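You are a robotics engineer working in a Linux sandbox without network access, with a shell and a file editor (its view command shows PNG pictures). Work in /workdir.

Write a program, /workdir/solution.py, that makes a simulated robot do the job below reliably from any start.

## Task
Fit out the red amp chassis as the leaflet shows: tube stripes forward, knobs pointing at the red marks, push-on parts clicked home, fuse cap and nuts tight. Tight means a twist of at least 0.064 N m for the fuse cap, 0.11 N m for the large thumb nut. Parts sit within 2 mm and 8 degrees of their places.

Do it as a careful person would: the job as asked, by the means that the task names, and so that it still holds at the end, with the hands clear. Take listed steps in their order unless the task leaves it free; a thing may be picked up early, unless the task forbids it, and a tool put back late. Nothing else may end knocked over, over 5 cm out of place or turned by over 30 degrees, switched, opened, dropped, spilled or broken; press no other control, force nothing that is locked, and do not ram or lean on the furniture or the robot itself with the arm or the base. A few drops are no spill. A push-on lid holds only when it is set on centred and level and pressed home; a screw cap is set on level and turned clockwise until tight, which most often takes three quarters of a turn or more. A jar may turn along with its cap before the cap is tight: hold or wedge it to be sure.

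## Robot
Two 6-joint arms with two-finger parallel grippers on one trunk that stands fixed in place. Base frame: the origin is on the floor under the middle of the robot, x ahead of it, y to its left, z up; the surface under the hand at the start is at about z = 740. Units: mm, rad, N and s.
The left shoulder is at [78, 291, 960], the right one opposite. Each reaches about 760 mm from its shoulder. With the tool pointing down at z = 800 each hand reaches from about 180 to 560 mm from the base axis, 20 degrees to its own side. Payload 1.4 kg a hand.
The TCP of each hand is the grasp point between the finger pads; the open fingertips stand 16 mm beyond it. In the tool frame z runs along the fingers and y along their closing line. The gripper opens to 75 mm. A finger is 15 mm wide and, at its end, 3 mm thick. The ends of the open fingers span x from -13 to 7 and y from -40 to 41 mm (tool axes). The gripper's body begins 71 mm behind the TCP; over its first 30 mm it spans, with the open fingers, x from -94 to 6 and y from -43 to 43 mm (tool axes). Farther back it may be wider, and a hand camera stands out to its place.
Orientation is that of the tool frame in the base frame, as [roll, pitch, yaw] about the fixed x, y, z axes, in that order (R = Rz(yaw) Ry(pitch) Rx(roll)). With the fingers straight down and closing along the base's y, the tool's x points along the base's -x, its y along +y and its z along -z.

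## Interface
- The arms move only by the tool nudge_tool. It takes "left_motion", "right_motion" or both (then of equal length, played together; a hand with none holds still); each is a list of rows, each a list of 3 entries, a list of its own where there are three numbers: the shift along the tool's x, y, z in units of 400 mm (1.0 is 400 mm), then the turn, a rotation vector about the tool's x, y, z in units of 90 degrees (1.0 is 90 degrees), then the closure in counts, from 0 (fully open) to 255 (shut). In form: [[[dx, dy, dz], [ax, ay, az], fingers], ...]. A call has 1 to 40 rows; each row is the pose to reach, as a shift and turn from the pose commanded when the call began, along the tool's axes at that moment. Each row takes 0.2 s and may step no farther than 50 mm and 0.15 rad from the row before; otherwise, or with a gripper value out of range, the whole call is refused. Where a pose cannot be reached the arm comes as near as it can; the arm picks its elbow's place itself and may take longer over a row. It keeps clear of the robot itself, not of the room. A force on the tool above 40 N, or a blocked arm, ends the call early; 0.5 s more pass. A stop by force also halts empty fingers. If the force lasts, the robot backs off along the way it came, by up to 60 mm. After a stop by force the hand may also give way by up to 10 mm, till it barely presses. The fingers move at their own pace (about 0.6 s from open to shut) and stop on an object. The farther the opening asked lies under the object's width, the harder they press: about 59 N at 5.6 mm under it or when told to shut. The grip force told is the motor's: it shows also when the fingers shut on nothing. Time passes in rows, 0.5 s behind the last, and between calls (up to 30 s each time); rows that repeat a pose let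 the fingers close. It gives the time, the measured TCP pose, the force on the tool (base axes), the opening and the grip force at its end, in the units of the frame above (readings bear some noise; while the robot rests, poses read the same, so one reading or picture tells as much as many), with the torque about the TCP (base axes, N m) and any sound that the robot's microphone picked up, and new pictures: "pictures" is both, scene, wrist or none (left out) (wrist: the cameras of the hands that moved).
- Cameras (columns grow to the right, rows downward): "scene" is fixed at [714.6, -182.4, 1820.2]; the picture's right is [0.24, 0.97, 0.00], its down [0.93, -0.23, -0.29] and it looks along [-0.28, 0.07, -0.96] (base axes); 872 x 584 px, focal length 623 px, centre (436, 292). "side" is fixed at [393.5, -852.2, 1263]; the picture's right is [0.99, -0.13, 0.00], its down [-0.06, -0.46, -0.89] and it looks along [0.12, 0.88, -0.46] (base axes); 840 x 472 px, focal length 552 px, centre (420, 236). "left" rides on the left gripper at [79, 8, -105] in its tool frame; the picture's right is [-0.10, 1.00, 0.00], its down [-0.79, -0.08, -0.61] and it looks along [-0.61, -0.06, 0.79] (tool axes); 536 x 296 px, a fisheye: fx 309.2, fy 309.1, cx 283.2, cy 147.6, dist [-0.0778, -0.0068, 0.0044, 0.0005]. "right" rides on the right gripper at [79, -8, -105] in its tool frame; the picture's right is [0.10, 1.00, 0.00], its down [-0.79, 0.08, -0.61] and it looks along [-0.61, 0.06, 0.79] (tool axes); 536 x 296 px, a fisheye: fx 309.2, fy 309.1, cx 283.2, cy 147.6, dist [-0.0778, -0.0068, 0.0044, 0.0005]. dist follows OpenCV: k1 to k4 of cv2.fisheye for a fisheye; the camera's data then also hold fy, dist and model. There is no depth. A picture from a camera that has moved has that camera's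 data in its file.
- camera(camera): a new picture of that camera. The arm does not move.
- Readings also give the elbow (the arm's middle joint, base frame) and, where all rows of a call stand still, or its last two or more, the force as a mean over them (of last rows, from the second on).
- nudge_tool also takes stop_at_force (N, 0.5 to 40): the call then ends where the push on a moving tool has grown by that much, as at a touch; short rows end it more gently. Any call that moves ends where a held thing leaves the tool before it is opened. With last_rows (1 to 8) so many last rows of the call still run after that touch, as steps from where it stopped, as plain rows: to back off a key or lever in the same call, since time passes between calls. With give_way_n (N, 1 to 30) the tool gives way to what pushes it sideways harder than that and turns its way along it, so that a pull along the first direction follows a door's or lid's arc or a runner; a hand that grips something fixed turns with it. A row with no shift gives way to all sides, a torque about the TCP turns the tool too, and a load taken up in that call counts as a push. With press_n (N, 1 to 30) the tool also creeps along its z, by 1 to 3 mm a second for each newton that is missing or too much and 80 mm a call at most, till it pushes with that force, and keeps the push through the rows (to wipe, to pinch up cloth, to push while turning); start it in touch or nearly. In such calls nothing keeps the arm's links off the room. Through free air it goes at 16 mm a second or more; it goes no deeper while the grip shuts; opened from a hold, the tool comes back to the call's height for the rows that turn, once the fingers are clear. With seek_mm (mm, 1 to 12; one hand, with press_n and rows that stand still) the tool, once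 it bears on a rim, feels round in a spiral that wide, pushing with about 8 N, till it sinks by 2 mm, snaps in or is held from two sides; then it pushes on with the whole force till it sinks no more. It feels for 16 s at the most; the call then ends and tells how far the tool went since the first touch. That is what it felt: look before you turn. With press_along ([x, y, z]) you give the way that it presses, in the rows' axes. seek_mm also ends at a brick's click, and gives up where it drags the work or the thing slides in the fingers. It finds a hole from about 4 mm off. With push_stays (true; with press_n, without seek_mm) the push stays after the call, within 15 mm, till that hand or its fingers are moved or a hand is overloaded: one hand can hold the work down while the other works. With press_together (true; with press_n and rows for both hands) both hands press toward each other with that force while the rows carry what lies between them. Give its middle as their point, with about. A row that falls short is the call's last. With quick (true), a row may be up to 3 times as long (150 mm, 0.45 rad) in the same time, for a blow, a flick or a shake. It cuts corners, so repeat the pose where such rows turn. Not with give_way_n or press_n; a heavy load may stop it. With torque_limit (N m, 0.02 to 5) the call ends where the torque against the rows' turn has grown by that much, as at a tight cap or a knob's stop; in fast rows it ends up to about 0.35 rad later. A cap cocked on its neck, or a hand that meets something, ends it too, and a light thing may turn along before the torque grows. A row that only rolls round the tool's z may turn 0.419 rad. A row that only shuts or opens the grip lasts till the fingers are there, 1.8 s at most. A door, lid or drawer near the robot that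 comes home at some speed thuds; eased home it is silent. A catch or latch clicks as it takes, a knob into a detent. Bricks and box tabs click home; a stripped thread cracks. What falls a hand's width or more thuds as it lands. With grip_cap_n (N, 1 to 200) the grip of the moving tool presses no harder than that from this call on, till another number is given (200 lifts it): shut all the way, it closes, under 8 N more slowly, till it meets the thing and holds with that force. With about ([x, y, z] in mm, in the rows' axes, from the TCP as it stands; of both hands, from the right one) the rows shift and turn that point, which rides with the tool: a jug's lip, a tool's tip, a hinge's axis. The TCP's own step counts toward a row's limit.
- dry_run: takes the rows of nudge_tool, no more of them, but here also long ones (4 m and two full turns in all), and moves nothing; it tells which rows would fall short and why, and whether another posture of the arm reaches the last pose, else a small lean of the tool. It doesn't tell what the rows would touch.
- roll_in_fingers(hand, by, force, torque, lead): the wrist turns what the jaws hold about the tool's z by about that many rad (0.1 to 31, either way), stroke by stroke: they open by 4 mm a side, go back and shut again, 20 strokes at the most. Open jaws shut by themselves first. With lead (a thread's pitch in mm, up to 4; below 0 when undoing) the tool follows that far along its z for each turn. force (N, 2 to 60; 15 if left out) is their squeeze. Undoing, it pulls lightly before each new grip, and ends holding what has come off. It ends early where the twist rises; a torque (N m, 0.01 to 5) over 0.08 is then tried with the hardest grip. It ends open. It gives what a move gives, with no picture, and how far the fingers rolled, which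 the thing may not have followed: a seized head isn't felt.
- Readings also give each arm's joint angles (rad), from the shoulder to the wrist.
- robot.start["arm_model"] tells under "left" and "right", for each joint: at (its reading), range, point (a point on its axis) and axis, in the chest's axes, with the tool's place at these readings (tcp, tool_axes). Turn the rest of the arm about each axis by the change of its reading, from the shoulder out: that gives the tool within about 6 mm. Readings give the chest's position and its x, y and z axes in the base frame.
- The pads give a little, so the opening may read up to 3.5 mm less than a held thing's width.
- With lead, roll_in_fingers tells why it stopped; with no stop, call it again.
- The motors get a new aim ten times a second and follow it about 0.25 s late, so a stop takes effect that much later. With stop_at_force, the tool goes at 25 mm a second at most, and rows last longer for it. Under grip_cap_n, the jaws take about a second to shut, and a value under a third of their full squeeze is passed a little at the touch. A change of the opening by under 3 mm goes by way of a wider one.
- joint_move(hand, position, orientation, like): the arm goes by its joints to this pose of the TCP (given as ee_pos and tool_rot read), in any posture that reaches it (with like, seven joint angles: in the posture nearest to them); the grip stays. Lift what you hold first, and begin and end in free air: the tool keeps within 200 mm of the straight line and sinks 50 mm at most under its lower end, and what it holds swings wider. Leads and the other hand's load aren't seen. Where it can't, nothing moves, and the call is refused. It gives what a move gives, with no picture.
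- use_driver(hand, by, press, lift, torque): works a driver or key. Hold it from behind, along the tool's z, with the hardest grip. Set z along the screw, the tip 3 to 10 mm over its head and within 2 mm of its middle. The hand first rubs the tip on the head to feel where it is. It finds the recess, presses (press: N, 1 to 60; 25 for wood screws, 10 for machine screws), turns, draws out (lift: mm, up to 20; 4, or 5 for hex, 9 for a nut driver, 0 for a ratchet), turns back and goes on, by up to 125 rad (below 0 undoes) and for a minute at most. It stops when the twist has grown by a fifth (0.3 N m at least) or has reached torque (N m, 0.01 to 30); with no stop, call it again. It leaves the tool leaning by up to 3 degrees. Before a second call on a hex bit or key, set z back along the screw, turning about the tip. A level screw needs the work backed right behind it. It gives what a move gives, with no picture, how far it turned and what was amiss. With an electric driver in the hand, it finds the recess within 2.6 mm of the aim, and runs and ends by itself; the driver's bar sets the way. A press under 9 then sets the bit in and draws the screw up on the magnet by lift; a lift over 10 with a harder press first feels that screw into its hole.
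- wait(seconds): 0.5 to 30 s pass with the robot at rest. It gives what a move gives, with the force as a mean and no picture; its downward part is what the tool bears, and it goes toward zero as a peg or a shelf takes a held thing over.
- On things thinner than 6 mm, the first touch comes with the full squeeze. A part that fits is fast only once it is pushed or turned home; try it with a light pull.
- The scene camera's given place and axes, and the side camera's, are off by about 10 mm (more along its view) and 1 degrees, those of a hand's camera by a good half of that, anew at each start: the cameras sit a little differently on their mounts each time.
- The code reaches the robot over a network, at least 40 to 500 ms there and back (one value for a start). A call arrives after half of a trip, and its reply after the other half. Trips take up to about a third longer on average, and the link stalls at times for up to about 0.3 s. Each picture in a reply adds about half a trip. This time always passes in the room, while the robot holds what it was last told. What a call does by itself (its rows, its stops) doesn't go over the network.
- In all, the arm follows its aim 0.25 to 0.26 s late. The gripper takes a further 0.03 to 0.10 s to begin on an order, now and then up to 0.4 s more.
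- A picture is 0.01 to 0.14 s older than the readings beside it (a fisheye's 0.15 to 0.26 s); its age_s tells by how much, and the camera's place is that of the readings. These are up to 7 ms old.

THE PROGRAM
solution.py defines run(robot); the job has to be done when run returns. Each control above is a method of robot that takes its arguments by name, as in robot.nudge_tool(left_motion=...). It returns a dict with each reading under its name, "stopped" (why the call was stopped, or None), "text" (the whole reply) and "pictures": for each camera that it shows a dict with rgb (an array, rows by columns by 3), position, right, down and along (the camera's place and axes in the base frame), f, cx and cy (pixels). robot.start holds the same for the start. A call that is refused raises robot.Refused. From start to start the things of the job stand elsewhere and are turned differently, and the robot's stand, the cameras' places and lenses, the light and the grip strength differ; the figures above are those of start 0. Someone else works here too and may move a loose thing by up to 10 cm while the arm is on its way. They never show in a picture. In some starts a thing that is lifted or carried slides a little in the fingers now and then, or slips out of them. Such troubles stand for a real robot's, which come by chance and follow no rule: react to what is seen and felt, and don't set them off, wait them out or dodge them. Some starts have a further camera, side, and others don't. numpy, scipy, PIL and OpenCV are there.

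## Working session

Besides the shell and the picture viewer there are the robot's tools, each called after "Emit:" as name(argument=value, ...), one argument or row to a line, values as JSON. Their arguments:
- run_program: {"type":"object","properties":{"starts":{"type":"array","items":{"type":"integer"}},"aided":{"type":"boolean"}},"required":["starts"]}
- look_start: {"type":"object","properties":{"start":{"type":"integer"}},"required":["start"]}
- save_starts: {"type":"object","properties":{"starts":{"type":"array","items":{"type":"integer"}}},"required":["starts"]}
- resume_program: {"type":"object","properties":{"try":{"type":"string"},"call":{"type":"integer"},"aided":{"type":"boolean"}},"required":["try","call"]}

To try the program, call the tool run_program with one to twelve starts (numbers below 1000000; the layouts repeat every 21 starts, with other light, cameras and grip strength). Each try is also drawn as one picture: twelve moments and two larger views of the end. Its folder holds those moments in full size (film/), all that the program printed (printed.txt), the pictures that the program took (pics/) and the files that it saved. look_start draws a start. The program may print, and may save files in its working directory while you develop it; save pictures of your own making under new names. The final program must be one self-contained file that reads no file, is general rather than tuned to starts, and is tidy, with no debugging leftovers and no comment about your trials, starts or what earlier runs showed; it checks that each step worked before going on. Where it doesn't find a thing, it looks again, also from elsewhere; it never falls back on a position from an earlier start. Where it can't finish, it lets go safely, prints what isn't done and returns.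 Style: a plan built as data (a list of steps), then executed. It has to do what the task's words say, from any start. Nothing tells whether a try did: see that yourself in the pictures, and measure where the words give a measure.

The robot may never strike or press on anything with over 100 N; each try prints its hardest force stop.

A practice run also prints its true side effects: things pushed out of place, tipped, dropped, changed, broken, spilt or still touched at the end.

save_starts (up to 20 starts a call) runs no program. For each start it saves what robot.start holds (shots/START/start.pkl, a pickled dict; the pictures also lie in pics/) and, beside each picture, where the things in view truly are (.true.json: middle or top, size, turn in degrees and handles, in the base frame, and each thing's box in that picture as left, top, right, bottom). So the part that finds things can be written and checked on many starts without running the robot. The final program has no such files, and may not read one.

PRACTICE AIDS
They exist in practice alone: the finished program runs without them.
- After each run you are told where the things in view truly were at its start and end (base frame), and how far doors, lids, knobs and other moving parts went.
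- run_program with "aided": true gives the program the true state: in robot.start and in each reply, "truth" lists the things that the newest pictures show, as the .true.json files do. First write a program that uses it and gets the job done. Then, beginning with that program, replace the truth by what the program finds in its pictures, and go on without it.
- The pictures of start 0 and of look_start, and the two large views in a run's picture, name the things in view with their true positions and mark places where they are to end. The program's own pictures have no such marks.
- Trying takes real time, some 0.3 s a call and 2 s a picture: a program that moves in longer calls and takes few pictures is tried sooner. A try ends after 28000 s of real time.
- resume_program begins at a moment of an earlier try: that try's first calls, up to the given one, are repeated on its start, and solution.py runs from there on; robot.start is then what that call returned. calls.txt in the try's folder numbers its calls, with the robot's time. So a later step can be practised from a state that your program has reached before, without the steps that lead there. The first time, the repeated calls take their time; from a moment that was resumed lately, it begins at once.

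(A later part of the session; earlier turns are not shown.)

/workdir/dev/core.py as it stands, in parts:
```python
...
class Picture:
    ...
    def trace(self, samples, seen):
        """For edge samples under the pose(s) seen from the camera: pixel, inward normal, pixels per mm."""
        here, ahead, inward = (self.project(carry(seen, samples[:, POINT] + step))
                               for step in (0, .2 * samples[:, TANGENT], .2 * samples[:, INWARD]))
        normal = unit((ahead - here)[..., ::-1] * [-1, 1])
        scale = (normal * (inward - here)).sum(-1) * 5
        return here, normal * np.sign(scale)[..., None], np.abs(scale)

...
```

Emit:
run_program(
  starts=[105,106,107,111,112,124,108,123],
  aided=true,
)

```text
start 105: the program ran to its end; ended at 1280 s after 596 calls; force stops 0; side effects: none; picture: runs/015_start105/film.png
truly, at the start (base frame, mm): amp chassis middle [510.0, -5.0, 841.0], turned -90.0 degrees; ceramic fuse middle [485.0, -240.0, 765.0], turned -90.0 degrees; tube guard middle [343.0, -5.0, 766.0], turned -90.0 degrees; small preamp tube middle [540.0, 230.0, 780.0], turned -90.0 degrees; tube shield middle [373.0, 413.0, 773.0], turned -136.0 degrees; small preamp tube middle [557.0, 378.0, 768.0], turned 174.0 degrees; tube shield middle [321.0, 141.0, 782.0], turned -153.0 degrees; black power tube middle [640.0, -160.0, 755.0], turned 5.0 degrees; black power tube middle [642.0, -270.0, 783.0], turned -94.0 degrees; brown rectifier tube middle [496.0, -358.0, 766.0], turned 144.0 degrees; pointer knob middle [301.0, 226.0, 759.0], turned -169.0 degrees; pointer knob middle [372.0, 313.0, 759.0], turned 98.0 degrees; pointer knob middle [466.0, 348.0, 759.0], turned -97.0 degrees;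 green pilot jewel middle [328.0, -357.0, 758.0], turned 44.0 degrees; fuse cap middle [407.0, -220.0, 760.0], turned 52.0 degrees; large thumb nut middle [290.0, -221.0, 745.0], turned 106.0 degrees
truly, at the end (base frame, mm): amp chassis middle [510.0, -5.0, 841.0], turned -90.0 degrees; ceramic fuse middle [485.0, -240.0, 765.0], turned -90.0 degrees; tube guard middle [343.0, -5.0, 766.0], turned -90.0 degrees; small preamp tube middle [500.0, 133.0, 838.0], turned -91.0 degrees; tube shield middle [500.0, 85.0, 839.0], turned 30.0 degrees; small preamp tube middle [324.0, 492.0, 751.0], turned -3.0 degrees; tube shield middle [500.0, 133.0, 839.0], turned -142.0 degrees; black power tube middle [640.0, -160.0, 755.0], turned 5.0 degrees; black power tube middle [642.0, -270.0, 783.0], turned -94.0 degrees; brown rectifier tube middle [496.0, -358.0, 766.0], turned 144.0 degrees; pointer knob middle [301.0, 226.0, 759.0], turned -169.0 degrees; pointer knob middle [372.0, 313.0, 759.0], turned 98.0 degrees; pointer knob middle [466.0, 348.0, 759.0], turned -97.0 degrees; green pilot jewel middle [328.0, -357.0, 758.0], turned 44.0 degrees; fuse cap middle [407.0, -220.0, 760.0], turned 52.0 degrees; large thumb nut middle [290.0, -221.0, 745.0], turned 106.0 degrees
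first preamp tube: it does not sit as the leaflet shows
first preamp tube: it does not find its way in
first preamp tube: it does not click home
FAILED first preamp tube Lost('the first preamp tube does not go on')
second preamp tube: it does not click home
first shield: it does not find its way in
done [1, 2, 3]
cpu 142 s, 153 pictures, 596 calls, 1280 s, 432 MB

start 106: the program ran to its end; ended at 1635 s after 679 calls; force stops 0; side effects: none; picture: runs/015_start106/film.png
truly, at the start (base frame, mm): amp chassis middle [410.0, -105.0, 841.0], turned -90.0 degrees; ceramic fuse middle [385.0, -340.0, 765.0], turned -90.0 degrees; tube guard middle [243.0, -105.0, 766.0], turned -90.0 degrees; small preamp tube middle [479.0, 157.0, 760.0], turned -162.0 degrees; tube shield middle [309.0, 289.0, 754.0], turned -1.0 degrees; small preamp tube middle [413.0, 267.0, 768.0], turned 160.0 degrees; tube shield middle [224.0, 79.0, 782.0], turned -114.0 degrees; black power tube middle [511.0, -342.0, 792.0], turned 165.0 degrees; black power tube middle [507.0, -423.0, 792.0], turned 55.0 degrees; brown rectifier tube middle [341.0, -447.0, 767.0], turned 68.0 degrees; pointer knob middle [283.0, 124.0, 759.0], turned 22.0 degrees; pointer knob middle [216.0, 146.0, 759.0], turned 154.0 degrees; pointer knob middle [239.0, 274.0, 750.0], turned -113.0 degrees; green pilot jewel middle [402.0, -492.0, 749.0], turned 44.0 degrees; fuse cap middle [290.0, -323.0, 760.0], turned 138.0 degrees; large thumb nut middle [237.0, -328.0, 754.0], turned 158.0 degrees
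truly, at the end (base frame, mm): amp chassis middle [410.0, -105.0, 841.0], turned -90.0 degrees; ceramic fuse middle [385.0, -340.0, 765.0], turned -90.0 degrees; tube guard middle [243.0, -105.0, 766.0], turned -90.0 degrees; small preamp tube middle [479.0, 157.0, 760.0], turned -162.0 degrees; tube shield middle [309.0, 289.0, 754.0], turned -1.0 degrees; small preamp tube middle [413.0, 267.0, 768.0], turned 160.0 degrees; tube shield middle [224.0, 79.0, 782.0], turned -114.0 degrees; black power tube middle [400.0, -97.0, 849.0], turned -92.0 degrees; black power tube middle [400.0, -151.0, 849.0], turned -90.0 degrees; brown rectifier tube middle [400.0, -208.0, 859.0], turned -90.0 degrees; pointer knob middle [283.0, 124.0, 759.0], turned 22.0 degrees; pointer knob middle [216.0, 146.0, 759.0], turned 154.0 degrees; pointer knob middle [239.0, 274.0, 750.0], turned -113.0 degrees; green pilot jewel middle [402.0, -492.0, 749.0], turned 44.0 degrees; fuse cap middle [290.0, -323.0, 760.0], turned 138.0 degrees; large thumb nut middle [237.0, -328.0, 754.0], turned 158.0 degrees
second power tube: it is no longer where it was
second power tube: out of reach
done [4, 5, 6]
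cpu 174 s, 203 pictures, 679 calls, 1634 s, 431 MB

start 107: the program ran to its end; ended at 757 s after 297 calls; force stops 0; side effects: none; picture: runs/015_start107/film.png
truly, at the start (base frame, mm): amp chassis middle [510.0, -55.0, 841.0], turned -90.0 degrees; ceramic fuse middle [485.0, -290.0, 765.0], turned -90.0 degrees; tube guard middle [343.0, -55.0, 766.0], turned -90.0 degrees; small preamp tube middle [504.0, 217.0, 777.0], turned -36.0 degrees; tube shield middle [338.0, 101.0, 782.0], turned 112.0 degrees; small preamp tube middle [546.0, 281.0, 777.0], turned 99.0 degrees; tube shield middle [408.0, 323.0, 773.0], turned -15.0 degrees; black power tube middle [488.0, -321.0, 764.0], turned -91.0 degrees; black power tube middle [604.0, -355.0, 792.0], turned 70.0 degrees; brown rectifier tube middle [431.0, -403.0, 766.0], turned -180.0 degrees; pointer knob middle [377.0, 179.0, 759.0], turned -115.0 degrees; pointer knob middle [287.0, 190.0, 753.0], turned 173.0 degrees; pointer knob middle [418.0, 267.0, 759.0], turned -90.0 degrees; green pilot jewel middle [607.0, -272.0, 758.0], turned -124.0 degrees; fuse cap middle [410.0, -290.0, 760.0], turned -90.0 degrees; large thumb nut middle [331.0, -218.0, 754.0], turned -64.0 degrees
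truly, at the end (base frame, mm): amp chassis middle [510.0, -55.0, 841.0], turned -90.0 degrees; ceramic fuse middle [485.0, -290.0, 765.0], turned -90.0 degrees; tube guard middle [343.0, -55.0, 766.0], turned -90.0 degrees; small preamp tube middle [504.0, 217.0, 777.0], turned -36.0 degrees; tube shield middle [338.0, 101.0, 782.0], turned 112.0 degrees; small preamp tube middle [546.0, 281.0, 777.0], turned 99.0 degrees; tube shield middle [408.0, 323.0, 773.0], turned -15.0 degrees; black power tube middle [488.0, -321.0, 764.0], turned -91.0 degrees; black power tube middle [686.0, -346.0, 755.0], turned -33.0 degrees; brown rectifier tube middle [431.0, -403.0, 766.0], turned -180.0 degrees; pointer knob middle [444.0, -65.0, 817.0], turned -90.0 degrees; pointer knob middle [287.0, 189.0, 753.0], turned 173.0 degrees; pointer knob middle [444.0, -5.0, 817.0], turned -87.0 degrees; green pilot jewel middle [607.0, -272.0, 758.0], turned -124.0 degrees; fuse cap middle [410.0, -290.0, 760.0], turned -90.0 degrees; large thumb nut middle [331.0, -218.0, 754.0], turned -64.0 degrees
third knob: it is no longer where it was
FAILED third knob Lost('cannot find a knob')
done [7, 8]
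cpu 161 s, 126 pictures, 297 calls, 754 s, 432 MB

start 111: the program ran to its end; ended at 1870 s after 753 calls; force stops 0; side effects: fx blue lead was pushed out of place; picture: runs/015_start111/film.png
truly, at the start (base frame, mm): amp chassis middle [460.0, -55.0, 841.0], turned -90.0 degrees; ceramic fuse middle [435.0, -290.0, 765.0], turned -90.0 degrees; tube guard middle [293.0, -55.0, 766.0], turned -90.0 degrees; small preamp tube middle [485.0, 218.0, 777.0], turned 10.0 degrees; tube shield middle [540.0, 213.0, 782.0], turned -27.0 degrees; small preamp tube middle [485.0, 347.0, 768.0], turned 113.0 degrees; tube shield middle [431.0, 349.0, 773.0], turned 16.0 degrees; black power tube middle [544.0, -282.0, 792.0], turned -25.0 degrees; black power tube middle [562.0, -338.0, 792.0], turned -6.0 degrees; brown rectifier tube middle [415.0, -404.0, 767.0], turned -102.0 degrees; pointer knob middle [350.0, 168.0, 759.0], turned -111.0 degrees; pointer knob middle [295.0, 208.0, 759.0], turned 154.0 degrees; pointer knob middle [317.0, 350.0, 750.0], turned 31.0 degrees; green pilot jewel middle [287.0, -350.0, 758.0], turned -54.0 degrees; fuse cap middle [391.0, -263.0, 760.0], turned -117.0 degrees; large thumb nut middle [265.0, -244.0, 754.0], turned 37.0 degrees
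truly, at the end (base frame, mm): amp chassis middle [460.0, -55.0, 841.0], turned -90.0 degrees; ceramic fuse middle [315.0, -557.0, 756.0], turned 129.0 degrees; tube guard middle [293.0, -55.0, 766.0], turned -90.0 degrees; small preamp tube middle [485.0, 218.0, 777.0], turned 10.0 degrees; tube shield middle [540.0, 213.0, 782.0], turned -27.0 degrees; small preamp tube middle [485.0, 347.0, 768.0], turned 113.0 degrees; tube shield middle [431.0, 349.0, 773.0], turned 16.0 degrees; black power tube middle [544.0, -282.0, 792.0], turned -25.0 degrees; black power tube middle [562.0, -338.0, 792.0], turned -6.0 degrees; brown rectifier tube middle [414.0, -404.0, 767.0], turned -103.0 degrees; pointer knob middle [350.0, 168.0, 759.0], turned -112.0 degrees; pointer knob middle [295.0, 208.0, 759.0], turned 153.0 degrees; pointer knob middle [317.0, 350.0, 750.0], turned 31.0 degrees; green pilot jewel middle [270.0, -639.0, 749.0], turned -171.0 degrees; fuse cap middle [392.0, -190.0, 829.0], turned -91.0 degrees; large thumb nut middle [265.0, -244.0, 754.0], turned 37.0 degrees
fuse: it does not go all the way down
fuse: it does not go all the way down
fuse: it is no longer where it was
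fuse: no way to take the fuse
fuse: no way to take the fuse
fuse: no way to take the fuse
fuse: the fingers did not close on it as they should
fuse: no way to take the fuse
fuse: it is no longer where it was
fuse: it is no longer where it was
fuse: it is no longer where it was
fuse: the fingers did not close on it as they should
fuse: it does not find its way in
fuse: it does not find its way in
FAILED fuse Lost('the fuse does not go on')
FAILED pilot jewel ValueError('zero-size array to reduction operation minimum which has no identity')
done [12]
cpu 258 s, 265 pictures, 753 calls, 1870 s, 432 MB

start 112: the program ran to its end; ended at 2039 s after 687 calls; force stops 0; side effects: none; picture: runs/015_start112/film.png
truly, at the start (base frame, mm): amp chassis middle [510.0, 95.0, 841.0], turned -90.0 degrees; ceramic fuse middle [485.0, -140.0, 765.0], turned -90.0 degrees; tube guard middle [343.0, 95.0, 766.0], turned -90.0 degrees; small preamp tube middle [516.0, 333.0, 777.0], turned 180.0 degrees; tube shield middle [654.0, 292.0, 754.0], turned -119.0 degrees; small preamp tube middle [536.0, 452.0, 777.0], turned 98.0 degrees; tube shield middle [433.0, 495.0, 773.0], turned -151.0 degrees; black power tube middle [597.0, -164.0, 792.0], turned 83.0 degrees; black power tube middle [642.0, -241.0, 783.0], turned -2.0 degrees; brown rectifier tube middle [456.0, -324.0, 758.0], turned 49.0 degrees; pointer knob middle [278.0, 300.0, 750.0], turned -175.0 degrees; pointer knob middle [362.0, 324.0, 759.0], turned -156.0 degrees; pointer knob middle [276.0, 369.0, 751.0], turned -100.0 degrees; green pilot jewel middle [411.0, -297.0, 749.0], turned 3.0 degrees; fuse cap middle [450.0, -129.0, 760.0], turned -109.0 degrees; large thumb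 nut middle [356.0, -88.0, 754.0], turned -61.0 degrees
truly, at the end (base frame, mm): amp chassis middle [510.0, 95.0, 841.0], turned -90.0 degrees; tube guard middle [499.0, 45.0, 920.0], turned -90.0 degrees; small preamp tube middle [516.0, 333.0, 777.0], turned 180.0 degrees; tube shield middle [654.0, 292.0, 754.0], turned -119.0 degrees; small preamp tube middle [536.0, 452.0, 777.0], turned 98.0 degrees; tube shield middle [433.0, 495.0, 773.0], turned -151.0 degrees; black power tube middle [597.0, -164.0, 792.0], turned 83.0 degrees; black power tube middle [642.0, -241.0, 783.0], turned -2.0 degrees; brown rectifier tube middle [456.0, -324.0, 758.0], turned 49.0 degrees; pointer knob middle [278.0, 300.0, 750.0], turned -175.0 degrees; pointer knob middle [362.0, 324.0, 759.0], turned -156.0 degrees; pointer knob middle [276.0, 369.0, 751.0], turned -100.0 degrees; green pilot jewel middle [411.0, -297.0, 749.0], turned 3.0 degrees; fuse cap middle [450.0, -129.0, 760.0], turned -109.0 degrees; large thumb nut middle [507.0, 137.0, 814.0], turned -117.0 degrees; large thumb nut middle [500.0, 145.0, 931.0], turned 163.0 degrees
first thumb nut: it does not get tight
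first thumb nut: stopped in row 18 (left hand): the held thing left the tool; the commanded pose is now the measured one
first thumb nut: stopped in row 9 (left hand): the held thing left the tool; the commanded pose is now the measured one
FAILED first thumb nut Lost('cannot find a thumb nut')
FAILED second thumb nut Lost('cannot find a thumb nut')
done [13]
cpu 266 s, 214 pictures, 687 calls, 2028 s, 435 MB

start 124: the program ran to its end; ended at 4971 s after 1799 calls; force stops 1, the hardest at 40 N; side effects: none; picture: runs/015_start124/film.png
truly, at the start (base frame, mm): amp chassis middle [560.0, -5.0, 841.0], turned -90.0 degrees; ceramic fuse middle [535.0, -240.0, 765.0], turned -90.0 degrees; tube guard middle [393.0, -5.0, 766.0], turned -90.0 degrees; small preamp tube middle [563.0, 275.0, 777.0], turned 48.0 degrees; tube shield middle [713.0, 256.0, 754.0], turned 2.0 degrees; small preamp tube middle [609.0, 352.0, 777.0], turned -28.0 degrees; tube shield middle [333.0, 6.0, 773.0], turned -45.0 degrees; black power tube middle [652.0, -209.0, 792.0], turned 18.0 degrees; black power tube middle [610.0, -315.0, 794.0], turned -90.0 degrees; brown rectifier tube middle [513.0, -341.0, 768.0], turned -124.0 degrees; pointer knob middle [383.0, 194.0, 759.0], turned -175.0 degrees; pointer knob middle [472.0, 218.0, 759.0], turned -53.0 degrees; pointer knob middle [356.0, 290.0, 759.0], turned -121.0 degrees; green pilot jewel middle [439.0, -179.0, 758.0], turned -146.0 degrees; fuse cap middle [486.0, -245.0, 760.0], turned -163.0 degrees; large thumb nut middle [330.0, -189.0, 745.0], turned 41.0 degrees
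truly, at the end (base frame, mm): amp chassis middle [544.0, -14.0, 841.0], turned -92.0 degrees; ceramic fuse middle [509.0, -247.0, 765.0], turned -93.0 degrees; tube guard middle [532.0, -64.0, 920.0], turned -93.0 degrees; small preamp tube middle [559.0, 266.0, 777.0], turned 46.0 degrees; tube shield middle [713.0, 256.0, 754.0], turned 2.0 degrees; small preamp tube middle [608.0, 341.0, 777.0], turned -30.0 degrees; tube shield middle [320.0, 6.0, 773.0], turned -44.0 degrees; black power tube middle [783.0, -233.0, 755.0], turned 161.0 degrees; black power tube middle [563.0, -385.0, 762.0], turned 13.0 degrees; brown rectifier tube middle [428.0, -373.0, 765.0], turned 10.0 degrees; pointer knob middle [376.0, 193.0, 759.0], turned -178.0 degrees; pointer knob middle [465.0, 213.0, 759.0], turned -56.0 degrees; pointer knob middle [353.0, 290.0, 759.0], turned -123.0 degrees; green pilot jewel middle [415.0, -182.0, 758.0], turned -148.0 degrees; fuse cap middle [470.0, -145.0, 829.0], turned 161.0 degrees; large thumb nut middle [545.0, 9.0, 935.0], turned -26.0 degrees
first thumb nut: stopped in row 13 (right hand): the held thing left the tool; the commanded pose is now the measured one
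first thumb nut: stopped in row 16 (left hand): the held thing left the tool; the commanded pose is now the measured one
FAILED first thumb nut Lost('cannot find a thumb nut')
fuse cap: it is no longer where it was
fuse cap: stopped in row 17 (right hand): the held thing left the tool; the commanded pose is now the measured one
fuse cap: stopped in row 4 (right hand): the force on the tool passed its limit at 40 N (the readings are from after the stop); the commanded pose is now the measured one
fuse cap: no way to take the fuse cap
fuse cap: no way to take the fuse cap
fuse cap: it is no longer where it was
fuse cap: it is no longer where it was
fuse cap: it is no longer where it was
fuse cap: it is no longer where it was
fuse cap: it is no longer where it was
fuse cap: it is no longer where it was
fuse cap: it is no longer where it was
fuse cap: no way to take the fuse cap
fuse cap: no way to take the fuse cap
fuse cap: it is no longer where it was
fuse cap: no way to take the fuse cap
fuse cap: stopped in row 16 (right hand): the held thing left the tool; the commanded pose is now the measured one
FAILED fuse cap Lost('cannot find a fuse cap')
done [13]
cpu 979 s, 731 pictures, 1799 calls, 4957 s, 432 MB

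start 108: the program ran to its end; ended at 497 s after 220 calls; force stops 0; side effects: none; picture: runs/015_start108/film.png
truly, at the start (base frame, mm): amp chassis middle [408.0, 27.0, 841.0], turned -91.0 degrees; ceramic fuse middle [385.0, -240.0, 765.0], turned -90.0 degrees; tube guard middle [243.0, -5.0, 766.0], turned -90.0 degrees; small preamp tube middle [435.0, 254.0, 766.0], turned -172.0 degrees; tube shield middle [518.0, 228.0, 782.0], turned -88.0 degrees; small preamp tube middle [421.0, 342.0, 777.0], turned 77.0 degrees; tube shield middle [338.0, 329.0, 782.0], turned -106.0 degrees; black power tube middle [535.0, -219.0, 783.0], turned 130.0 degrees; black power tube middle [446.0, -391.0, 759.0], turned -56.0 degrees; brown rectifier tube middle [411.0, -389.0, 761.0], turned 0.0 degrees; pointer knob middle [251.0, 171.0, 759.0], turned -89.0 degrees; pointer knob middle [314.0, 254.0, 759.0], turned -153.0 degrees; pointer knob middle [246.0, 290.0, 759.0], turned 108.0 degrees; green pilot jewel middle [570.0, -329.0, 748.0], turned 54.0 degrees; fuse cap middle [349.0, -204.0, 760.0], turned -106.0 degrees; large thumb nut middle [247.0, -150.0, 754.0], turned 128.0 degrees
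truly, at the end (base frame, mm): amp chassis middle [408.0, 27.0, 841.0], turned -91.0 degrees; ceramic fuse middle [385.0, -240.0, 765.0], turned -90.0 degrees; tube guard middle [243.0, -5.0, 766.0], turned -90.0 degrees; small preamp tube middle [435.0, 254.0, 766.0], turned -172.0 degrees; tube shield middle [518.0, 228.0, 782.0], turned -88.0 degrees; small preamp tube middle [399.0, 117.0, 838.0], turned -90.0 degrees; tube shield middle [400.0, 117.0, 839.0], turned -106.0 degrees; black power tube middle [535.0, -219.0, 783.0], turned 130.0 degrees; black power tube middle [446.0, -391.0, 759.0], turned -57.0 degrees; brown rectifier tube middle [220.0, -602.0, 758.0], turned -101.0 degrees; pointer knob middle [251.0, 171.0, 759.0], turned -89.0 degrees; pointer knob middle [314.0, 254.0, 759.0], turned -153.0 degrees; pointer knob middle [246.0, 290.0, 759.0], turned 108.0 degrees; green pilot jewel middle [570.0, -329.0, 748.0], turned 54.0 degrees; fuse cap middle [349.0, -204.0, 760.0], turned -106.0 degrees; large thumb nut middle [247.0, -150.0, 754.0], turned 128.0 degrees
FAILED rectifier ValueError('zero-size array to reduction operation minimum which has no identity')
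done [0, 2]
cpu 84 s, 70 pictures, 220 calls, 497 s, 436 MB

start 123: the program ran to its end; ended at 568 s after 231 calls; force stops 0; side effects: none; picture: runs/015_start123/film.png
truly, at the start (base frame, mm): amp chassis middle [510.0, -105.0, 841.0], turned -90.0 degrees; ceramic fuse middle [485.0, -340.0, 765.0], turned -90.0 degrees; tube guard middle [343.0, -105.0, 766.0], turned -90.0 degrees; small preamp tube middle [559.0, 162.0, 777.0], turned -18.0 degrees; tube shield middle [364.0, 48.0, 782.0], turned -92.0 degrees; small preamp tube middle [512.0, 247.0, 777.0], turned -135.0 degrees; tube shield middle [504.0, 185.0, 782.0], turned 116.0 degrees; black power tube middle [560.0, -340.0, 794.0], turned -90.0 degrees; black power tube middle [572.0, -448.0, 792.0], turned -79.0 degrees; brown rectifier tube middle [509.0, -464.0, 767.0], turned -98.0 degrees; pointer knob middle [372.0, 111.0, 759.0], turned -102.0 degrees; pointer knob middle [422.0, 164.0, 759.0], turned 120.0 degrees; pointer knob middle [322.0, 299.0, 750.0], turned -24.0 degrees; green pilot jewel middle [338.0, -400.0, 758.0], turned -35.0 degrees; fuse cap middle [444.0, -352.0, 760.0], turned 92.0 degrees; large thumb nut middle [323.0, -248.0, 754.0], turned 2.0 degrees
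truly, at the end (base frame, mm): amp chassis middle [510.0, -105.0, 841.0], turned -90.0 degrees; ceramic fuse middle [485.0, -340.0, 765.0], turned -90.0 degrees; tube guard middle [343.0, -105.0, 766.0], turned -90.0 degrees; small preamp tube middle [559.0, 162.0, 777.0], turned -18.0 degrees; tube shield middle [364.0, 48.0, 782.0], turned -92.0 degrees; small preamp tube middle [512.0, 247.0, 777.0], turned -135.0 degrees; tube shield middle [504.0, 185.0, 782.0], turned 116.0 degrees; black power tube middle [500.0, -97.0, 849.0], turned -86.0 degrees; black power tube middle [572.0, -448.0, 792.0], turned -79.0 degrees; brown rectifier tube middle [509.0, -464.0, 767.0], turned -98.0 degrees; pointer knob middle [372.0, 111.0, 759.0], turned -102.0 degrees; pointer knob middle [444.0, -115.0, 817.0], turned -90.0 degrees; pointer knob middle [322.0, 299.0, 750.0], turned -24.0 degrees; green pilot jewel middle [442.0, -180.0, 817.0], turned 167.0 degrees; fuse cap middle [444.0, -352.0, 760.0], turned 92.0 degrees; large thumb nut middle [323.0, -248.0, 754.0], turned 2.0 degrees
pilot jewel: it does not find its way in
pilot jewel: it does not find its way in
done [7, 11, 5]
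cpu 91 s, 65 pictures, 231 calls, 567 s, 437 MB
```

```bash
cd /workdir && cat > tools/tr.sh <<'EOF'
# tr.sh RUN START from to [width]: lines of a trace between two call numbers
awk -v a=$3 -v b=$4 '$1+0>=a && $1+0<=b' /workdir/runs/$1_start$2/trace.txt | sed -E 's/ +/ /g; s/\[ /[/g; s/ chassis \[.*$//; s/ (tube|pilot)//g; s/moved //' | cut -c1-${5:-170}
EOF
bash tools/tr.sh 015 105 60 200
```

```text
 60 139s pic 28 right begin/explore 0.3deg 1.6mm
 60 139s sorted; missing [] guard[-166.8 -0.3 766.5] t0 y-180 395; dish[94.5 -415.1 770.2] t0 y-180 157; rectifier[-14.3 -353.5 766.4] t79 y54 132; power[133.7 -265.3 782
 60 139s ==== step 0 first preamp
 63 177s pic 29 left inspect/look_closely 0.2deg 1.8mm
 65 182s pic 30 left inspect/look_closely 0.3deg 0.7mm
 65 182s refined find preamp[47.2 383. 769.4] t0 y175 p0.21/0.04 | true-est [-0.2 -0. -1.4] t0 y-96
 67 190s pic 31 left inspect/look_closely 0.1deg 1.4mm
 67 190s refined find preamp[47.3 383. 769.5] t0 y-155 p0.29/0.06 | true-est [-0.3 0. -1.5] t0 y-96
 69 196s pic 32 left inspect/look_closely 0.1deg 0.7mm
 69 196s refined find preamp[47.2 383. 769.4] t0 y-155 p0.31/0.06 | true-est [-0.2 0. -1.4] t0 y-96
 69 196s inspected preamp[47.5 383.5 768. ] t0 y-4 -> preamp[47.2 383. 769.4] t0 y-155 p0.31/0.06 | true-est [-0.2 0. -1.4] t0 y-96 score 23
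 69 196s plan pick left cost 0.0 final True width 21 tool pitch 0 to [-175. 525. 740.] t0 grasp at [-1.5 -2.6 26. ] pick pitch 0
 72 205s pic 33 left fit/pick 0.0deg 1.1mm
 72 205s near fit preamp score 9.3 [0. -0.1 1. ] [0.5 -0. 0.2]
 72 205s refined fit preamp[47. 382.9 769.5] t0 y-154 p0.31/0.06 | true-est [-0. 0.1 -1.5] t0 y-96
 74 209s settled pick 0.2deg [0.2 -0.1 0.1]
 75 211s shut 45 N open 19.6
 77 212s pic 34 left pick/look_at_held 0.1deg 1.4mm
 77 212s near pick preamp score 5.7 [-1.1 0.4 0.4] [-0.5 -1.1 -0.6]
 77 212s near pick preamp score 5.9 [-0.8 1.1 -0.1] [-0.4 -1.7 0.1]
 77 212s refined pick preamp[46. 382.8 793.2] t2 y-97 p0.69/0.63 | true-est [-0. 0.2 -2.2] t1 y-96
 77 212s held [-2.7 0.2 25.9] axis [-3.6 0.5 -99.9] open 19.6
 77 212s plan carry left cost 0.0 final True width 21 tool pitch 2 to [-175. 525. 740.] t0
 79 220s pic 35 left hover/look_at_held 0.0deg 0.0mm
 79 220s near hover preamp score 9.6 [0. -0.1 -0. ] [0.2 -0. -0.1]
 79 220s near hover preamp score 10.3 [0.3 1.7 0.4] [1.8 0.3 -3.9]
 79 220s refined hover preamp[-174. 525.3 790. ] t1 y39 p0.99/0.96 | true-est [-0. -1.3 -1. ] t2 y39
 79 220s held [-3.1 0.1 26.9] axis [-5. 0.3 -99.9] open 19.6
 82 227s settled set_down 0.1deg [0.2 0.2 0.1]
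 87 232s pic 36 left fit/set_down 0.5deg 2.9mm
 90 239s pic 37 left inspect/look_closely 0.0deg 0.0mm
 90 239s refined find preamp[-171.3 524.4 767.3] t0 y39 p1.00/0.92 | true-est [-1.7 2.6 0.7] t0 y40
 90 239s inspected preamp[-173.4 526.6 768. ] t0 y40 -> preamp[-171.3 524.4 767.3] t0 y39 p1.00/0.92 | true-est [-1.7 2.6 0.7] t0 y40 score 23
 90 239s plan pick left cost 0.0 final True width 21 tool pitch 0 to [-10.3 90. 810.3] t0 grasp at [-0.8 -2.9 34. ] pick pitch 0
 93 249s pic 38 left fit/pick 0.0deg 0.0mm
 93 249s near fit preamp score 10.3 [-0.1 -0.1 -0.7] [-0.2 2.8 0.7]
 93 249s refined fit preamp[-173.6 526.8 767.8] t0 y38 p1.00/0.92 | true-est [0.6 0.2 0.2] t0 y40
 97 256s settled pick 0.3deg [-0.2 0.4 0.8]
 98 258s shut 45 N open 19.6
 100 259s pic 39 left pick/look_at_held 0.0deg 0.0mm
 100 259s near pick preamp score 10.6 [-1.4 0.7 -0.5] [-0.1 -0.7 0.3]
 100 259s near pick preamp score 9.3 [-1.5 0.3 0.2] [0.5 0.9 -1.3]
 100 259s refined pick preamp[-174.6 525.7 795.2] t2 y38 p0.99/0.82 | true-est [0.6 1.3 -0.2] t0 y40
 100 259s held [-3.1 0.1 33.2] axis [-2.5 -0.8 -100. ] open 19.6
 100 259s plan carry left cost 0.0 final True width 21 tool pitch 1 to [-10.3 90. 810.3] t0
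 102 265s pic 40 left hover/look_at_held 0.2deg 1.5mm
 102 265s near hover preamp score 7.6 [0.1 -0.1 0.3] [-0.1 0.7 0.1]
 102 265s near hover preamp score 12.2 [-30. 7.8 -1.7] [-4.9 -20.3 -0.8]
 102 265s refined hover preamp[-10.5 82.7 860.6] t32 y75 p0.99/0.83 | true-est [0.5 8.3 3.4] t2 y2
 102 265s held [20.4 -1.1 32. ] axis [-55.1 -1.3 -83.4] open 19.6
 102 265s plan carry left cost 6.0 final False width 21 tool pitch 33 to [-175. 525. 740.] t0
 104 272s pic 41 left hover/look_at_held 0.0deg 0.0mm
 104 272s near hover preamp score 2.1 [0.3 0.2 -0.3] [0.1 0.3 -0.3]
 104 272s near hover preamp score 7.7 [17.7 -3. 0.5] [2.1 15.5 11.1]
 104 272s refined hover preamp[-172.5 533.9 798.1] t20 y-0 p0.99/0.83 | true-est [-0.5 -3.9 -2.1] t34 y7
 104 272s held [-0.3 0.6 32.8] axis [-23.2 -3.5 -97.2] open 19.6
 104 272s plan carry left cost 6.0 final False width 21 tool pitch 14 to [-175. 525. 740.] t0
 106 275s pic 42 left hover/look_at_held 0.0deg 0.0mm
 106 275s near hover preamp score 7.2 [0.2 -0.5 0.2] [0.1 -0.2 -0.5]
 106 275s near hover preamp score 10.0 [2. -0.7 0.4] [1.4 4. -4.6]
 106 275s refined hover preamp[-175.1 524.1 788.5] t1 y0 p0.99/0.83 | true-est [-0.9 -4.1 -0.5] t15 y4
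 106 275s held [-0.5 0.5 33. ] axis [-22.5 -3. -97.4] open 19.6
 109 282s settled set_down 0.2deg [-0.1 0.8 0.6]
 114 286s pic 43 left fit/set_down 0.0deg 0.0mm
 117 293s pic 44 left inspect/look_closely 0.3deg 0.7mm
 119 301s pic 45 left inspect/look_closely 0.0deg 0.0mm
 119 301s refined find preamp[-171.9 491.4 751. ] t94 y-91 p0.83/0.70 | true-est [-0.1 1.6 -1. ] t90 y-91
 121 308s pic 46 left inspect/look_closely 0.3deg 0.4mm
 121 308s refined find preamp[-171.8 491.6 751.2] t94 y-91 p1.00/1.00 | true-est [-0.2 1.4 -1.2] t90 y-91
 121 308s inspected preamp[-172.9 524.5 768. ] t0 y0 -> preamp[-171.8 491.6 751.2] t94 y-91 p1.00/1.00 | true-est [-0.2 1.4 -1.2] t90 y-91 score 30
 121 308s plan pick left cost 16.7 final False width 21 tool pitch 10 to [-150.8 511. 750.1] t90 grasp at [-2.4 8.8 23.9] pick pitch 7
 124 314s pic 47 left fit/pick 0.0deg 0.0mm
 124 314s near fit preamp score 16.1 [-0.3 -0.1 0.1] [-1.8 -0.8 0.8]
 124 314s refined fit preamp[-173.5 490.9 750.7] t93 y-91 p1.00/1.00 | true-est [1.5 2.1 -0.7] t90 y-91
 126 318s settled pick 0.3deg [-0.5 0.1 -0.1]
 127 320s shut 45 N open 19.5
 129 322s pic 48 left pick/look_at_held 0.0deg 0.0mm
 129 322s near pick preamp score 11.9 [0.4 0.5 -0.6] [-0.2 0. -1.3]
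 129 322s near pick preamp score 11.3 [4.5 1.9 0.3] [-0.9 1. -1.9]
 129 322s refined pick preamp[-175.4 489.6 774. ] t94 y-91 p0.99/0.53 | true-est [0.4 2.4 1. ] t90 y-91
 129 322s held [-27. 0.3 5.5] axis [98. -0.4 19.8] open 19.5
 129 322s plan carry left cost 15.6 final False width 21 tool pitch 11 to [-150.8 511. 750.1] t90
 131 329s pic 49 left hover/look_at_held 0.2deg 0.7mm
 131 329s near hover preamp score 11.5 [0.6 0.2 -0. ] [-0.7 0.6 -1. ]
 131 329s near hover preamp score 11.3 [7.5 2.2 -0.1] [-1.1 2. -1.9]
 131 329s refined hover preamp[-172.9 525.5 772.3] t92 y150 p0.99/0.53 | true-est [-1.1 0.5 -0.3] t86 y165
 131 329s held [-27. 0.7 4.8] axis [97.6 -0.2 21.8] open 19.5
 133 333s settled set_down 0.3deg [0.3 0.2 -0.1]
 138 339s pic 50 left fit/set_down 0.2deg 0.6mm
 141 343s pic 51 left inspect/look_closely 0.0deg 0.0mm
 141 343s refined find preamp[-177.1 523. 750.6] t92 y149 p0.69/0.33 | true-est [1.1 1. 0.4] t90 y150
 143 352s pic 52 left inspect/look_closely 0.0deg 0.0mm
 143 352s refined find preamp[-177.2 523.3 750.7] t92 y149 p0.69/0.34 | true-est [1.2 0.7 0.3] t90 y150
 145 357s pic 53 left inspect/look_closely 0.6deg 4.1mm
 145 357s refined find preamp[-177. 522.4 750.5] t92 y149 p0.69/0.34 | true-est [1. 1.6 0.5] t90 y150
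 145 357s inspected preamp[-175.1 524.4 750.1] t90 y150 -> preamp[-177. 522.4 750.5] t92 y149 p0.69/0.34 | true-est [1. 1.6 0.5] t90 y150 score 30
 145 357s plan pick left cost 15.5 final False width 21 tool pitch 0 to [-150.8 511. 750.5] t90 grasp at [-4.5 7.8 22.5] pick pitch 7
 148 365s pic 54 left fit/pick 0.0deg 0.0mm
 148 365s near fit preamp score 19.2 [-0.3 0.2 -0.3] [0.5 0.2 1.7]
 148 365s refined fit preamp[-178.8 522.6 750.1] t92 y150 p0.69/0.34 | true-est [2.8 1.4 0.9] t90 y150
 152 372s settled pick 0.1deg [-0.2 0.2 -0.3]
 153 374s shut 45 N open 19.7
 155 375s pic 55 left pick/look_at_held 0.0deg 0.0mm
 155 375s near pick preamp score 10.8 [0.2 0.5 -0.5] [-0.5 0.5 -0.1]
 155 375s near pick preamp score 11.5 [6.9 3.8 1.1] [-3. 5.9 -0.7]
 155 375s refined pick preamp[-181.6 519.1 777.5] t92 y150 p0.82/0.22 | true-est [1.6 0.9 -1.5] t90 y149
 155 375s held [23.6 0.2 8.4] axis [-100. 0.3 0.1] open 19.7
 155 375s plan carry left cost 15.4 final False width 21 tool pitch 6 to [-150.8 511. 750.1] t90
 157 378s pic 56 left hover/look_at_held 0.0deg 0.0mm
 157 378s near hover preamp score 13.6 [-1.2 -0.9 0.5] [0.2 -0.3 -0.4]
 157 378s near hover preamp score 12.0 [3.4 0.6 0.3] [-0.6 5.8 -2.2]
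 157 378s refined hover preamp[-175.3 524.1 769.5] t89 y149 p0.82/0.22 | true-est [-0.7 1.9 -1.5] t88 y153
 157 378s held [24. 0.3 8.3] axis [-100. -1.2 -1.3] open 19.7
 159 382s settled set_down 0.2deg [0.7 0.1 0.3]
 164 388s pic 57 left fit/set_down 0.0deg 0.0mm
 167 398s pic 58 left inspect/look_closely 0.0deg 0.0mm
 167 398s refined find preamp[-175. 528.5 750.9] t93 y152 p0.80/0.33 | true-est [1. 0.5 -0.9] t90 y150
 169 403s pic 59 left inspect/look_closely 0.2deg 0.4mm
 169 403s refined find preamp[-174.7 528.3 750.8] t93 y151 p0.80/0.34 | true-est [0.7 0.7 -0.8] t90 y150
 171 407s pic 60 left inspect/look_closely 0.0deg 0.0mm
 171 407s refined find preamp[-174.7 528.5 750.8] t92 y151 p0.81/0.34 | true-est [0.7 0.5 -0.8] t90 y150
 171 407s inspected preamp[-174.6 525.9 750.1] t90 y150 -> preamp[-174.7 528.5 750.8] t92 y151 p0.81/0.34 | true-est [0.7 0.5 -0.8] t90 y150 score 27
 171 407s plan pick left cost 2.5 final True width 21 tool pitch 20 to [-175. 525. 740.] t0 grasp at [0. 1.7 33. ] pick pitch 73
 174 415s pic 61 left fit/pick 0.0deg 0.0mm
 174 415s near fit preamp score 2.8 [0. -0. 0.5] [0.1 -0.3 -0.3]
 174 415s refined fit preamp[-173.8 528.1 750.5] t93 y151 p0.81/0.34 | true-est [-0.2 0.9 -0.5] t90 y150
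 177 421s settled pick 0.4deg [-0. -0.7 -0.4]
 178 422s shut 45 N open 19.2
 180 424s pic 62 left pick/look_at_held 0.0deg 0.0mm
 180 424s near pick preamp score 7.7 [-1. -0.3 0.1] [-0. -0.1 0.4]
 180 424s near pick preamp score 7.5 [-2.9 -0. 1. ] [-0.3 -0.2 -2.3]
 180 424s refined pick preamp[-173. 529.7 778.5] t91 y151 p0.79/0.26 | true-est [-0. 2.3 -0.5] t91 y148
 180 424s held [-8.8 0.2 31.1] axis [31.9 0.1 -94.8] open 19.2
 180 424s plan carry left cost 0.3 final True width 21 tool pitch 19 to [-175. 525. 740.] t0
 182 433s pic 63 left hover/look_at_held 0.0deg 0.0mm
 182 433s near hover preamp score 8.4 [-1. -0.3 0.2] [0.1 -0.3 -0.2]
 182 433s near hover preamp score 7.6 [-1.6 1. 0.5] [-0.6 0.6 -3.2]
 182 433s refined hover preamp[-176.2 524.1 784.8] t2 y40 p0.79/0.26 | true-est [-0.8 2.9 -1.8] t2 y23
 182 433s held [-8.8 0.2 32. ] axis [29. 0.3 -95.7] open 19.2
 184 437s settled set_down 0.1deg [-0.2 -0.6 0.1]
 189 442s pic 64 left fit/set_down 0.0deg 0.0mm
 192 449s pic 65 left inspect/look_closely 0.2deg 0.5mm
 192 449s refined find preamp[-174.5 527.2 767.9] t0 y26 p1.00/0.83 | true-est [-0.5 1.8 0.1] t0 y23
 192 449s inspected preamp[-174.7 526.5 768. ] t0 y40 -> preamp[-174.5 527.2 767.9] t0 y26 p1.00/0.83 | true-est [-0.5 1.8 0.1] t0 y23 score 19
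 192 449s plan pick left cost 0.0 final True width 21 tool pitch 0 to [-10.2 89.9 810.3] t0 grasp at [-0.8 -2.9 34. ] pick pitch 0
 195 455s pic 66 left fit/pick 0.0deg 0.0mm
 195 455s near fit preamp score 10.9 [0. 0.1 1.4] [-0.4 1.7 0.1]
 195 455s refined fit preamp[-175.6 528.7 767.9] t0 y27 p1.00/0.83 | true-est [0.6 0.3 0.1] t0 y23
 199 462s settled pick 0.3deg [-0.6 -1.1 -1.1]
 200 464s shut 45 N open 19.3
```

```bash
cd /workdir && cat > tools/tr.sh <<'EOF'
# tr.sh RUN START from to [pattern to keep] : lines of a trace between two call numbers
awk -v a=$3 -v b=$4 '$1+0>=a && $1+0<=b' /workdir/runs/$1_start$2/trace.txt | grep -E "${5:-##|====|plan pick|inspected|height|play|press|!!|refined (hover|fit .*none)|fitted}" | sed -E 's/ +/ /g; s/\[ /[/g; s/ \]/]/g; s/ chassis \[.*$//; s/ (tube|pilot)//g; s/moved //; s/^ ([0-9]+) [0-9]+s/\1/; s/inspected .* -> /insp /; s/true-est //; s/ grasp at \[[^]]*\]//; s/width [0-9]+ //; s/heard: //; s/lag -?0\.[0-9] //' | cut -c1-${6:-150}
EOF
bash tools/tr.sh 015 105 200 600
```

```text
204 refined hover preamp[-9.9 91.2 865.1] t1 y0 p0.99/0.75 | [-1.1 -0.2 -1.1] t2 y-3
209 height insert 1.86 xy [0.8 -0.3]
210 !! click/push_home/press ['snap'] 
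210 press 4 origin [-9.3 90. 810.4] z 844.2 T -0.040 open 19.3 grip 40 rows 2
218 ## first preamp: it does not sit as the leaflet shows
218 plan pick left cost 0.0 final True tool pitch 0 to [-10. 89.8 810.3] t0 pick pitch 0
227 !! pick/rise/follow ['pop'] 
230 refined hover preamp[-6.3 100.8 861.3] t13 y0 p0.99/0.82 | [-1.7 -2.8 0.7] t17 y2
232 refined hover preamp[-13.4 80.9 860.1] t16 y-2 p0.99/0.82 | [0.4 6.1 -1.1] t5 y1
234 refined hover preamp[-172.3 533.2 792.7] t16 y1 p0.99/0.82 | [-1.7 -1.2 -0.7] t21 y4
236 refined hover preamp[-10.9 91.7 866.] t1 y-0 p0.99/0.82 | [-1.1 0.3 -1.] t6 y1
243 height insert 7.07 xy [2.1 -2.2]
243 ## first preamp: it does not find its way in
246 refined hover preamp[-11.8 84.5 853.] t21 y-2 p0.99/0.82 | [-0.2 3.5 5.] t5 y1
248 refined hover preamp[-173.1 530.3 796.] t10 y-1 p0.99/0.82 | [-1.9 -4.3 0.] t25 y3
250 refined hover preamp[-176.1 524.3 790.] t0 y-0 p0.99/0.82 | [-0.9 -4.3 -0.] t15 y2
262 insp preamp[-179.5 500.6 750.8] t88 y-119 p1.00/1.00 | [0.5 0.4 -0.8] t90 y-115 score 29
262 plan pick left cost 16.7 final False tool pitch 0 to [-161. 500.8 750.1] t90 pick pitch 3
274 refined hover preamp[-177.2 525.7 768.9] t90 y121 p0.99/0.54 | [-0.8 4.3 0.1] t95 y98
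284 insp preamp[-177.9 529.7 751.1] t94 y120 p0.95/0.30 | [0.9 -0.7 -1.1] t90 y120 score 29
284 plan pick left cost 7.1 final False tool pitch 70 to [-175. 525. 740.] t0 pick pitch 24
295 refined hover preamp[-175.1 522.6 788.9] t1 y45 p0.92/0.28 | [1.1 1.4 0.1] t2 y46
305 insp preamp[-173.3 523.6 768.5] t0 y46 p1.00/0.87 | [0.3 2.4 -0.5] t0 y47 score 25
305 plan pick left cost 0.0 final True tool pitch 0 to [-9.9 89.9 810.3] t0 pick pitch 0
317 refined hover preamp[-12.1 83.2 861.3] t27 y73 p0.99/0.78 | [1.1 8.8 0.7] t2 y2
319 refined hover preamp[-171.9 530.8 796.9] t15 y-1 p0.99/0.78 | [-0.1 -1.8 -2.9] t29 y3
321 refined hover preamp[-9.7 89.6 865.2] t0 y-0 p0.99/0.78 | [-1.3 -1.6 -2.2] t13 y2
328 height insert 3.98 xy [-0.4 -2.4]
329 press 4 origin [-10.9 87.7 813.2] z 845.2 T 0.000 open 19.4 grip 40 rows 2
330 press 8 origin [-11.1 88. 812.1] z 844.1 T 0.000 open 19.4 grip 41 rows 2
331 press 14 origin [-11.2 87.2 811.2] z 843.2 T -0.020 open 19.4 grip 40 rows 2
332 press 20 origin [-11.9 87.6 809.4] z 841.4 T 0.010 open 19.4 grip 40 rows 2
333 ## first preamp: it does not click home
334 ## FAILED first preamp Lost('the first preamp does not go on')
345 ==== step 1 second preamp
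354 insp preamp[30.8 235.4 781.3] t0 y-0 p0.99/0.98 | [0.2 0.6 -1.3] t0 y0 score 13
354 plan pick left cost 0.0 final True tool pitch 0 to [-10.1 138. 810.3] t0 pick pitch 0
366 refined hover preamp[-14.3 133.3 858.4] t20 y-2 p0.98/0.85 | [2.3 7.7 -1.4] t1 y1
368 refined hover preamp[-15.4 131.1 850.2] t12 y-1 p0.98/0.86 | [5.4 15.9 8.8] t20 y3
370 refined hover preamp[-9.3 139.9 865.5] t12 y-1 p0.98/0.89 | [4.3 13.1 7.5] t32 y6
372 refined hover preamp[-9. 138.5 865.] t0 y-0 p0.98/0.90 | [4. 11.5 10.] t44 y11
379 height insert -0.18 xy [0.7 -0.4]
380 press 4 origin [-16.7 135.6 798.7] z 840.8 T 0.000 open 19.7 grip 41 rows 2
381 press 8 origin [-19.8 140.2 791.5] z 833.6 T 0.030 open 19.7 grip 41 rows 2
382 press 14 origin [-20.5 139.8 789.6] z 831.7 T -0.020 open 19.7 grip 41 rows 2
383 press 20 origin [-22. 140.1 787.6] z 829.7 T -0.020 open 19.7 grip 41 rows 2
384 ## second preamp: it does not click home
387 refined hover preamp[-68.1 255.5 800.4] t1 y-10 p0.70/0.21 | [5.1 10.5 8.6] t44 y4
405 insp preamp[-77.4 248.6 760.7] t89 y-125 p0.21/0.04 | [0.4 0.4 -0.7] t90 y55 score 7
405 plan pick left cost 27.6 final False tool pitch 0 to [-70. 227. 759.5] t90 pick pitch 3
417 refined hover preamp[-70.1 257.2 777.1] t91 y91 p0.21/0.04 | [0.1 -0.2 -1.1] t90 y-89
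432 insp preamp[-66.8 255.4 760.2] t92 y89 p0.29/0.06 | [-0.2 -1.4 -0.2] t90 y-91 score 10
432 plan pick left cost 24.4 final False tool pitch 40 to [-70. 255. 749.] t0 pick pitch 52
444 refined hover preamp[-68.3 254.8 799.3] t2 y-135 p0.29/0.06 | [0.3 0.2 -1.3] t4 y178
460 insp preamp[-67.6 255. 778.] t0 y-180 p0.67/0.14 | [-0.4 -0. -1.] t0 y-180 score 16
460 plan pick left cost 0.0 final True tool pitch 0 to [-70. 255. 749.] t0 pick pitch 0
472 refined hover preamp[-69.9 254.3 797.6] t1 y-8 p0.69/0.15 | [-2.1 -1.3 1.4] t2 y-8
482 insp preamp[-70. 255.7 777.6] t0 y-7 p1.00/0.79 | [-1. 0.3 -0.6] t0 y-9 score 13
482 plan pick left cost 0.0 final True tool pitch 0 to [-10.1 138.1 810.3] t0 pick pitch 0
493 refined hover preamp[-12.2 139.5 865.8] t0 y-0 p0.99/0.72 | [-1.8 -0.5 1.2] t3 y-1
500 height insert 0.68 xy [0.6 0.2]
501 !! click/push_home/press ['snap'] 
501 press 4 origin [-9.6 138.9 808.5] z 843.4 T -0.040 open 19.4 grip 39 rows 2
509 fitted
509 ==== step 2 first shield
513 insp shield[-136.4 418.3 772.7] t0 y-14 p1.00/1.00 | [-0.6 -0.3 0.3] t0 y-46 score 23
513 plan pick left cost 0.4 final True tool pitch 20 to [-10. 90.1 806.] t0 pick pitch 20
524 refined hover shield[-10.6 92.5 912.3] t0 y150 p1.00/1.00 | [-0.4 0.5 0.7] t3 y120
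531 height insert 42.41 xy [-0.6 0.1]
538 height insert 10.14 xy [2.6 -2.]
538 ## first shield: it does not find its way in
541 refined hover shield[-9.3 88.6 915.3] t0 y150 p1.00/1.00 | [-0.7 1.4 -0.3] t3 y120
548 height insert 44.09 xy [-0.8 -1.2]
555 !! insert/slide/follow ['snap'] 
555 height insert -0.31 xy [0.5 0.]
556 press 4 origin [-9.5 90.9 804.5] z 857.8 T 0.080 open 26.9 grip 40 rows 2
560 fitted
560 ==== step 3 second shield
565 insp shield[-189. 145.7 781.9] t0 y2 p1.00/1.00 | [0. 0.3 0.1] t0 y-63 score 28
565 plan pick left cost 2.4 final True tool pitch 10 to [-10.1 138. 806.] t0 pick pitch 10
577 refined hover shield[-14.1 135.6 911.1] t2 y14 p1.00/1.00 | [0.1 -0.6 3.9] t1 y-53
583 height insert 46.83 xy [-0.6 -1.8]
589 height insert 3.54 xy [-0.2 -2.5]
590 !! click/push_home/press ['pop, snap'] 
590 press 4 origin [-10.5 137.1 802.2] z 848.3 T 0.030 open 27.3 grip 41 rows 2
594 fitted
```

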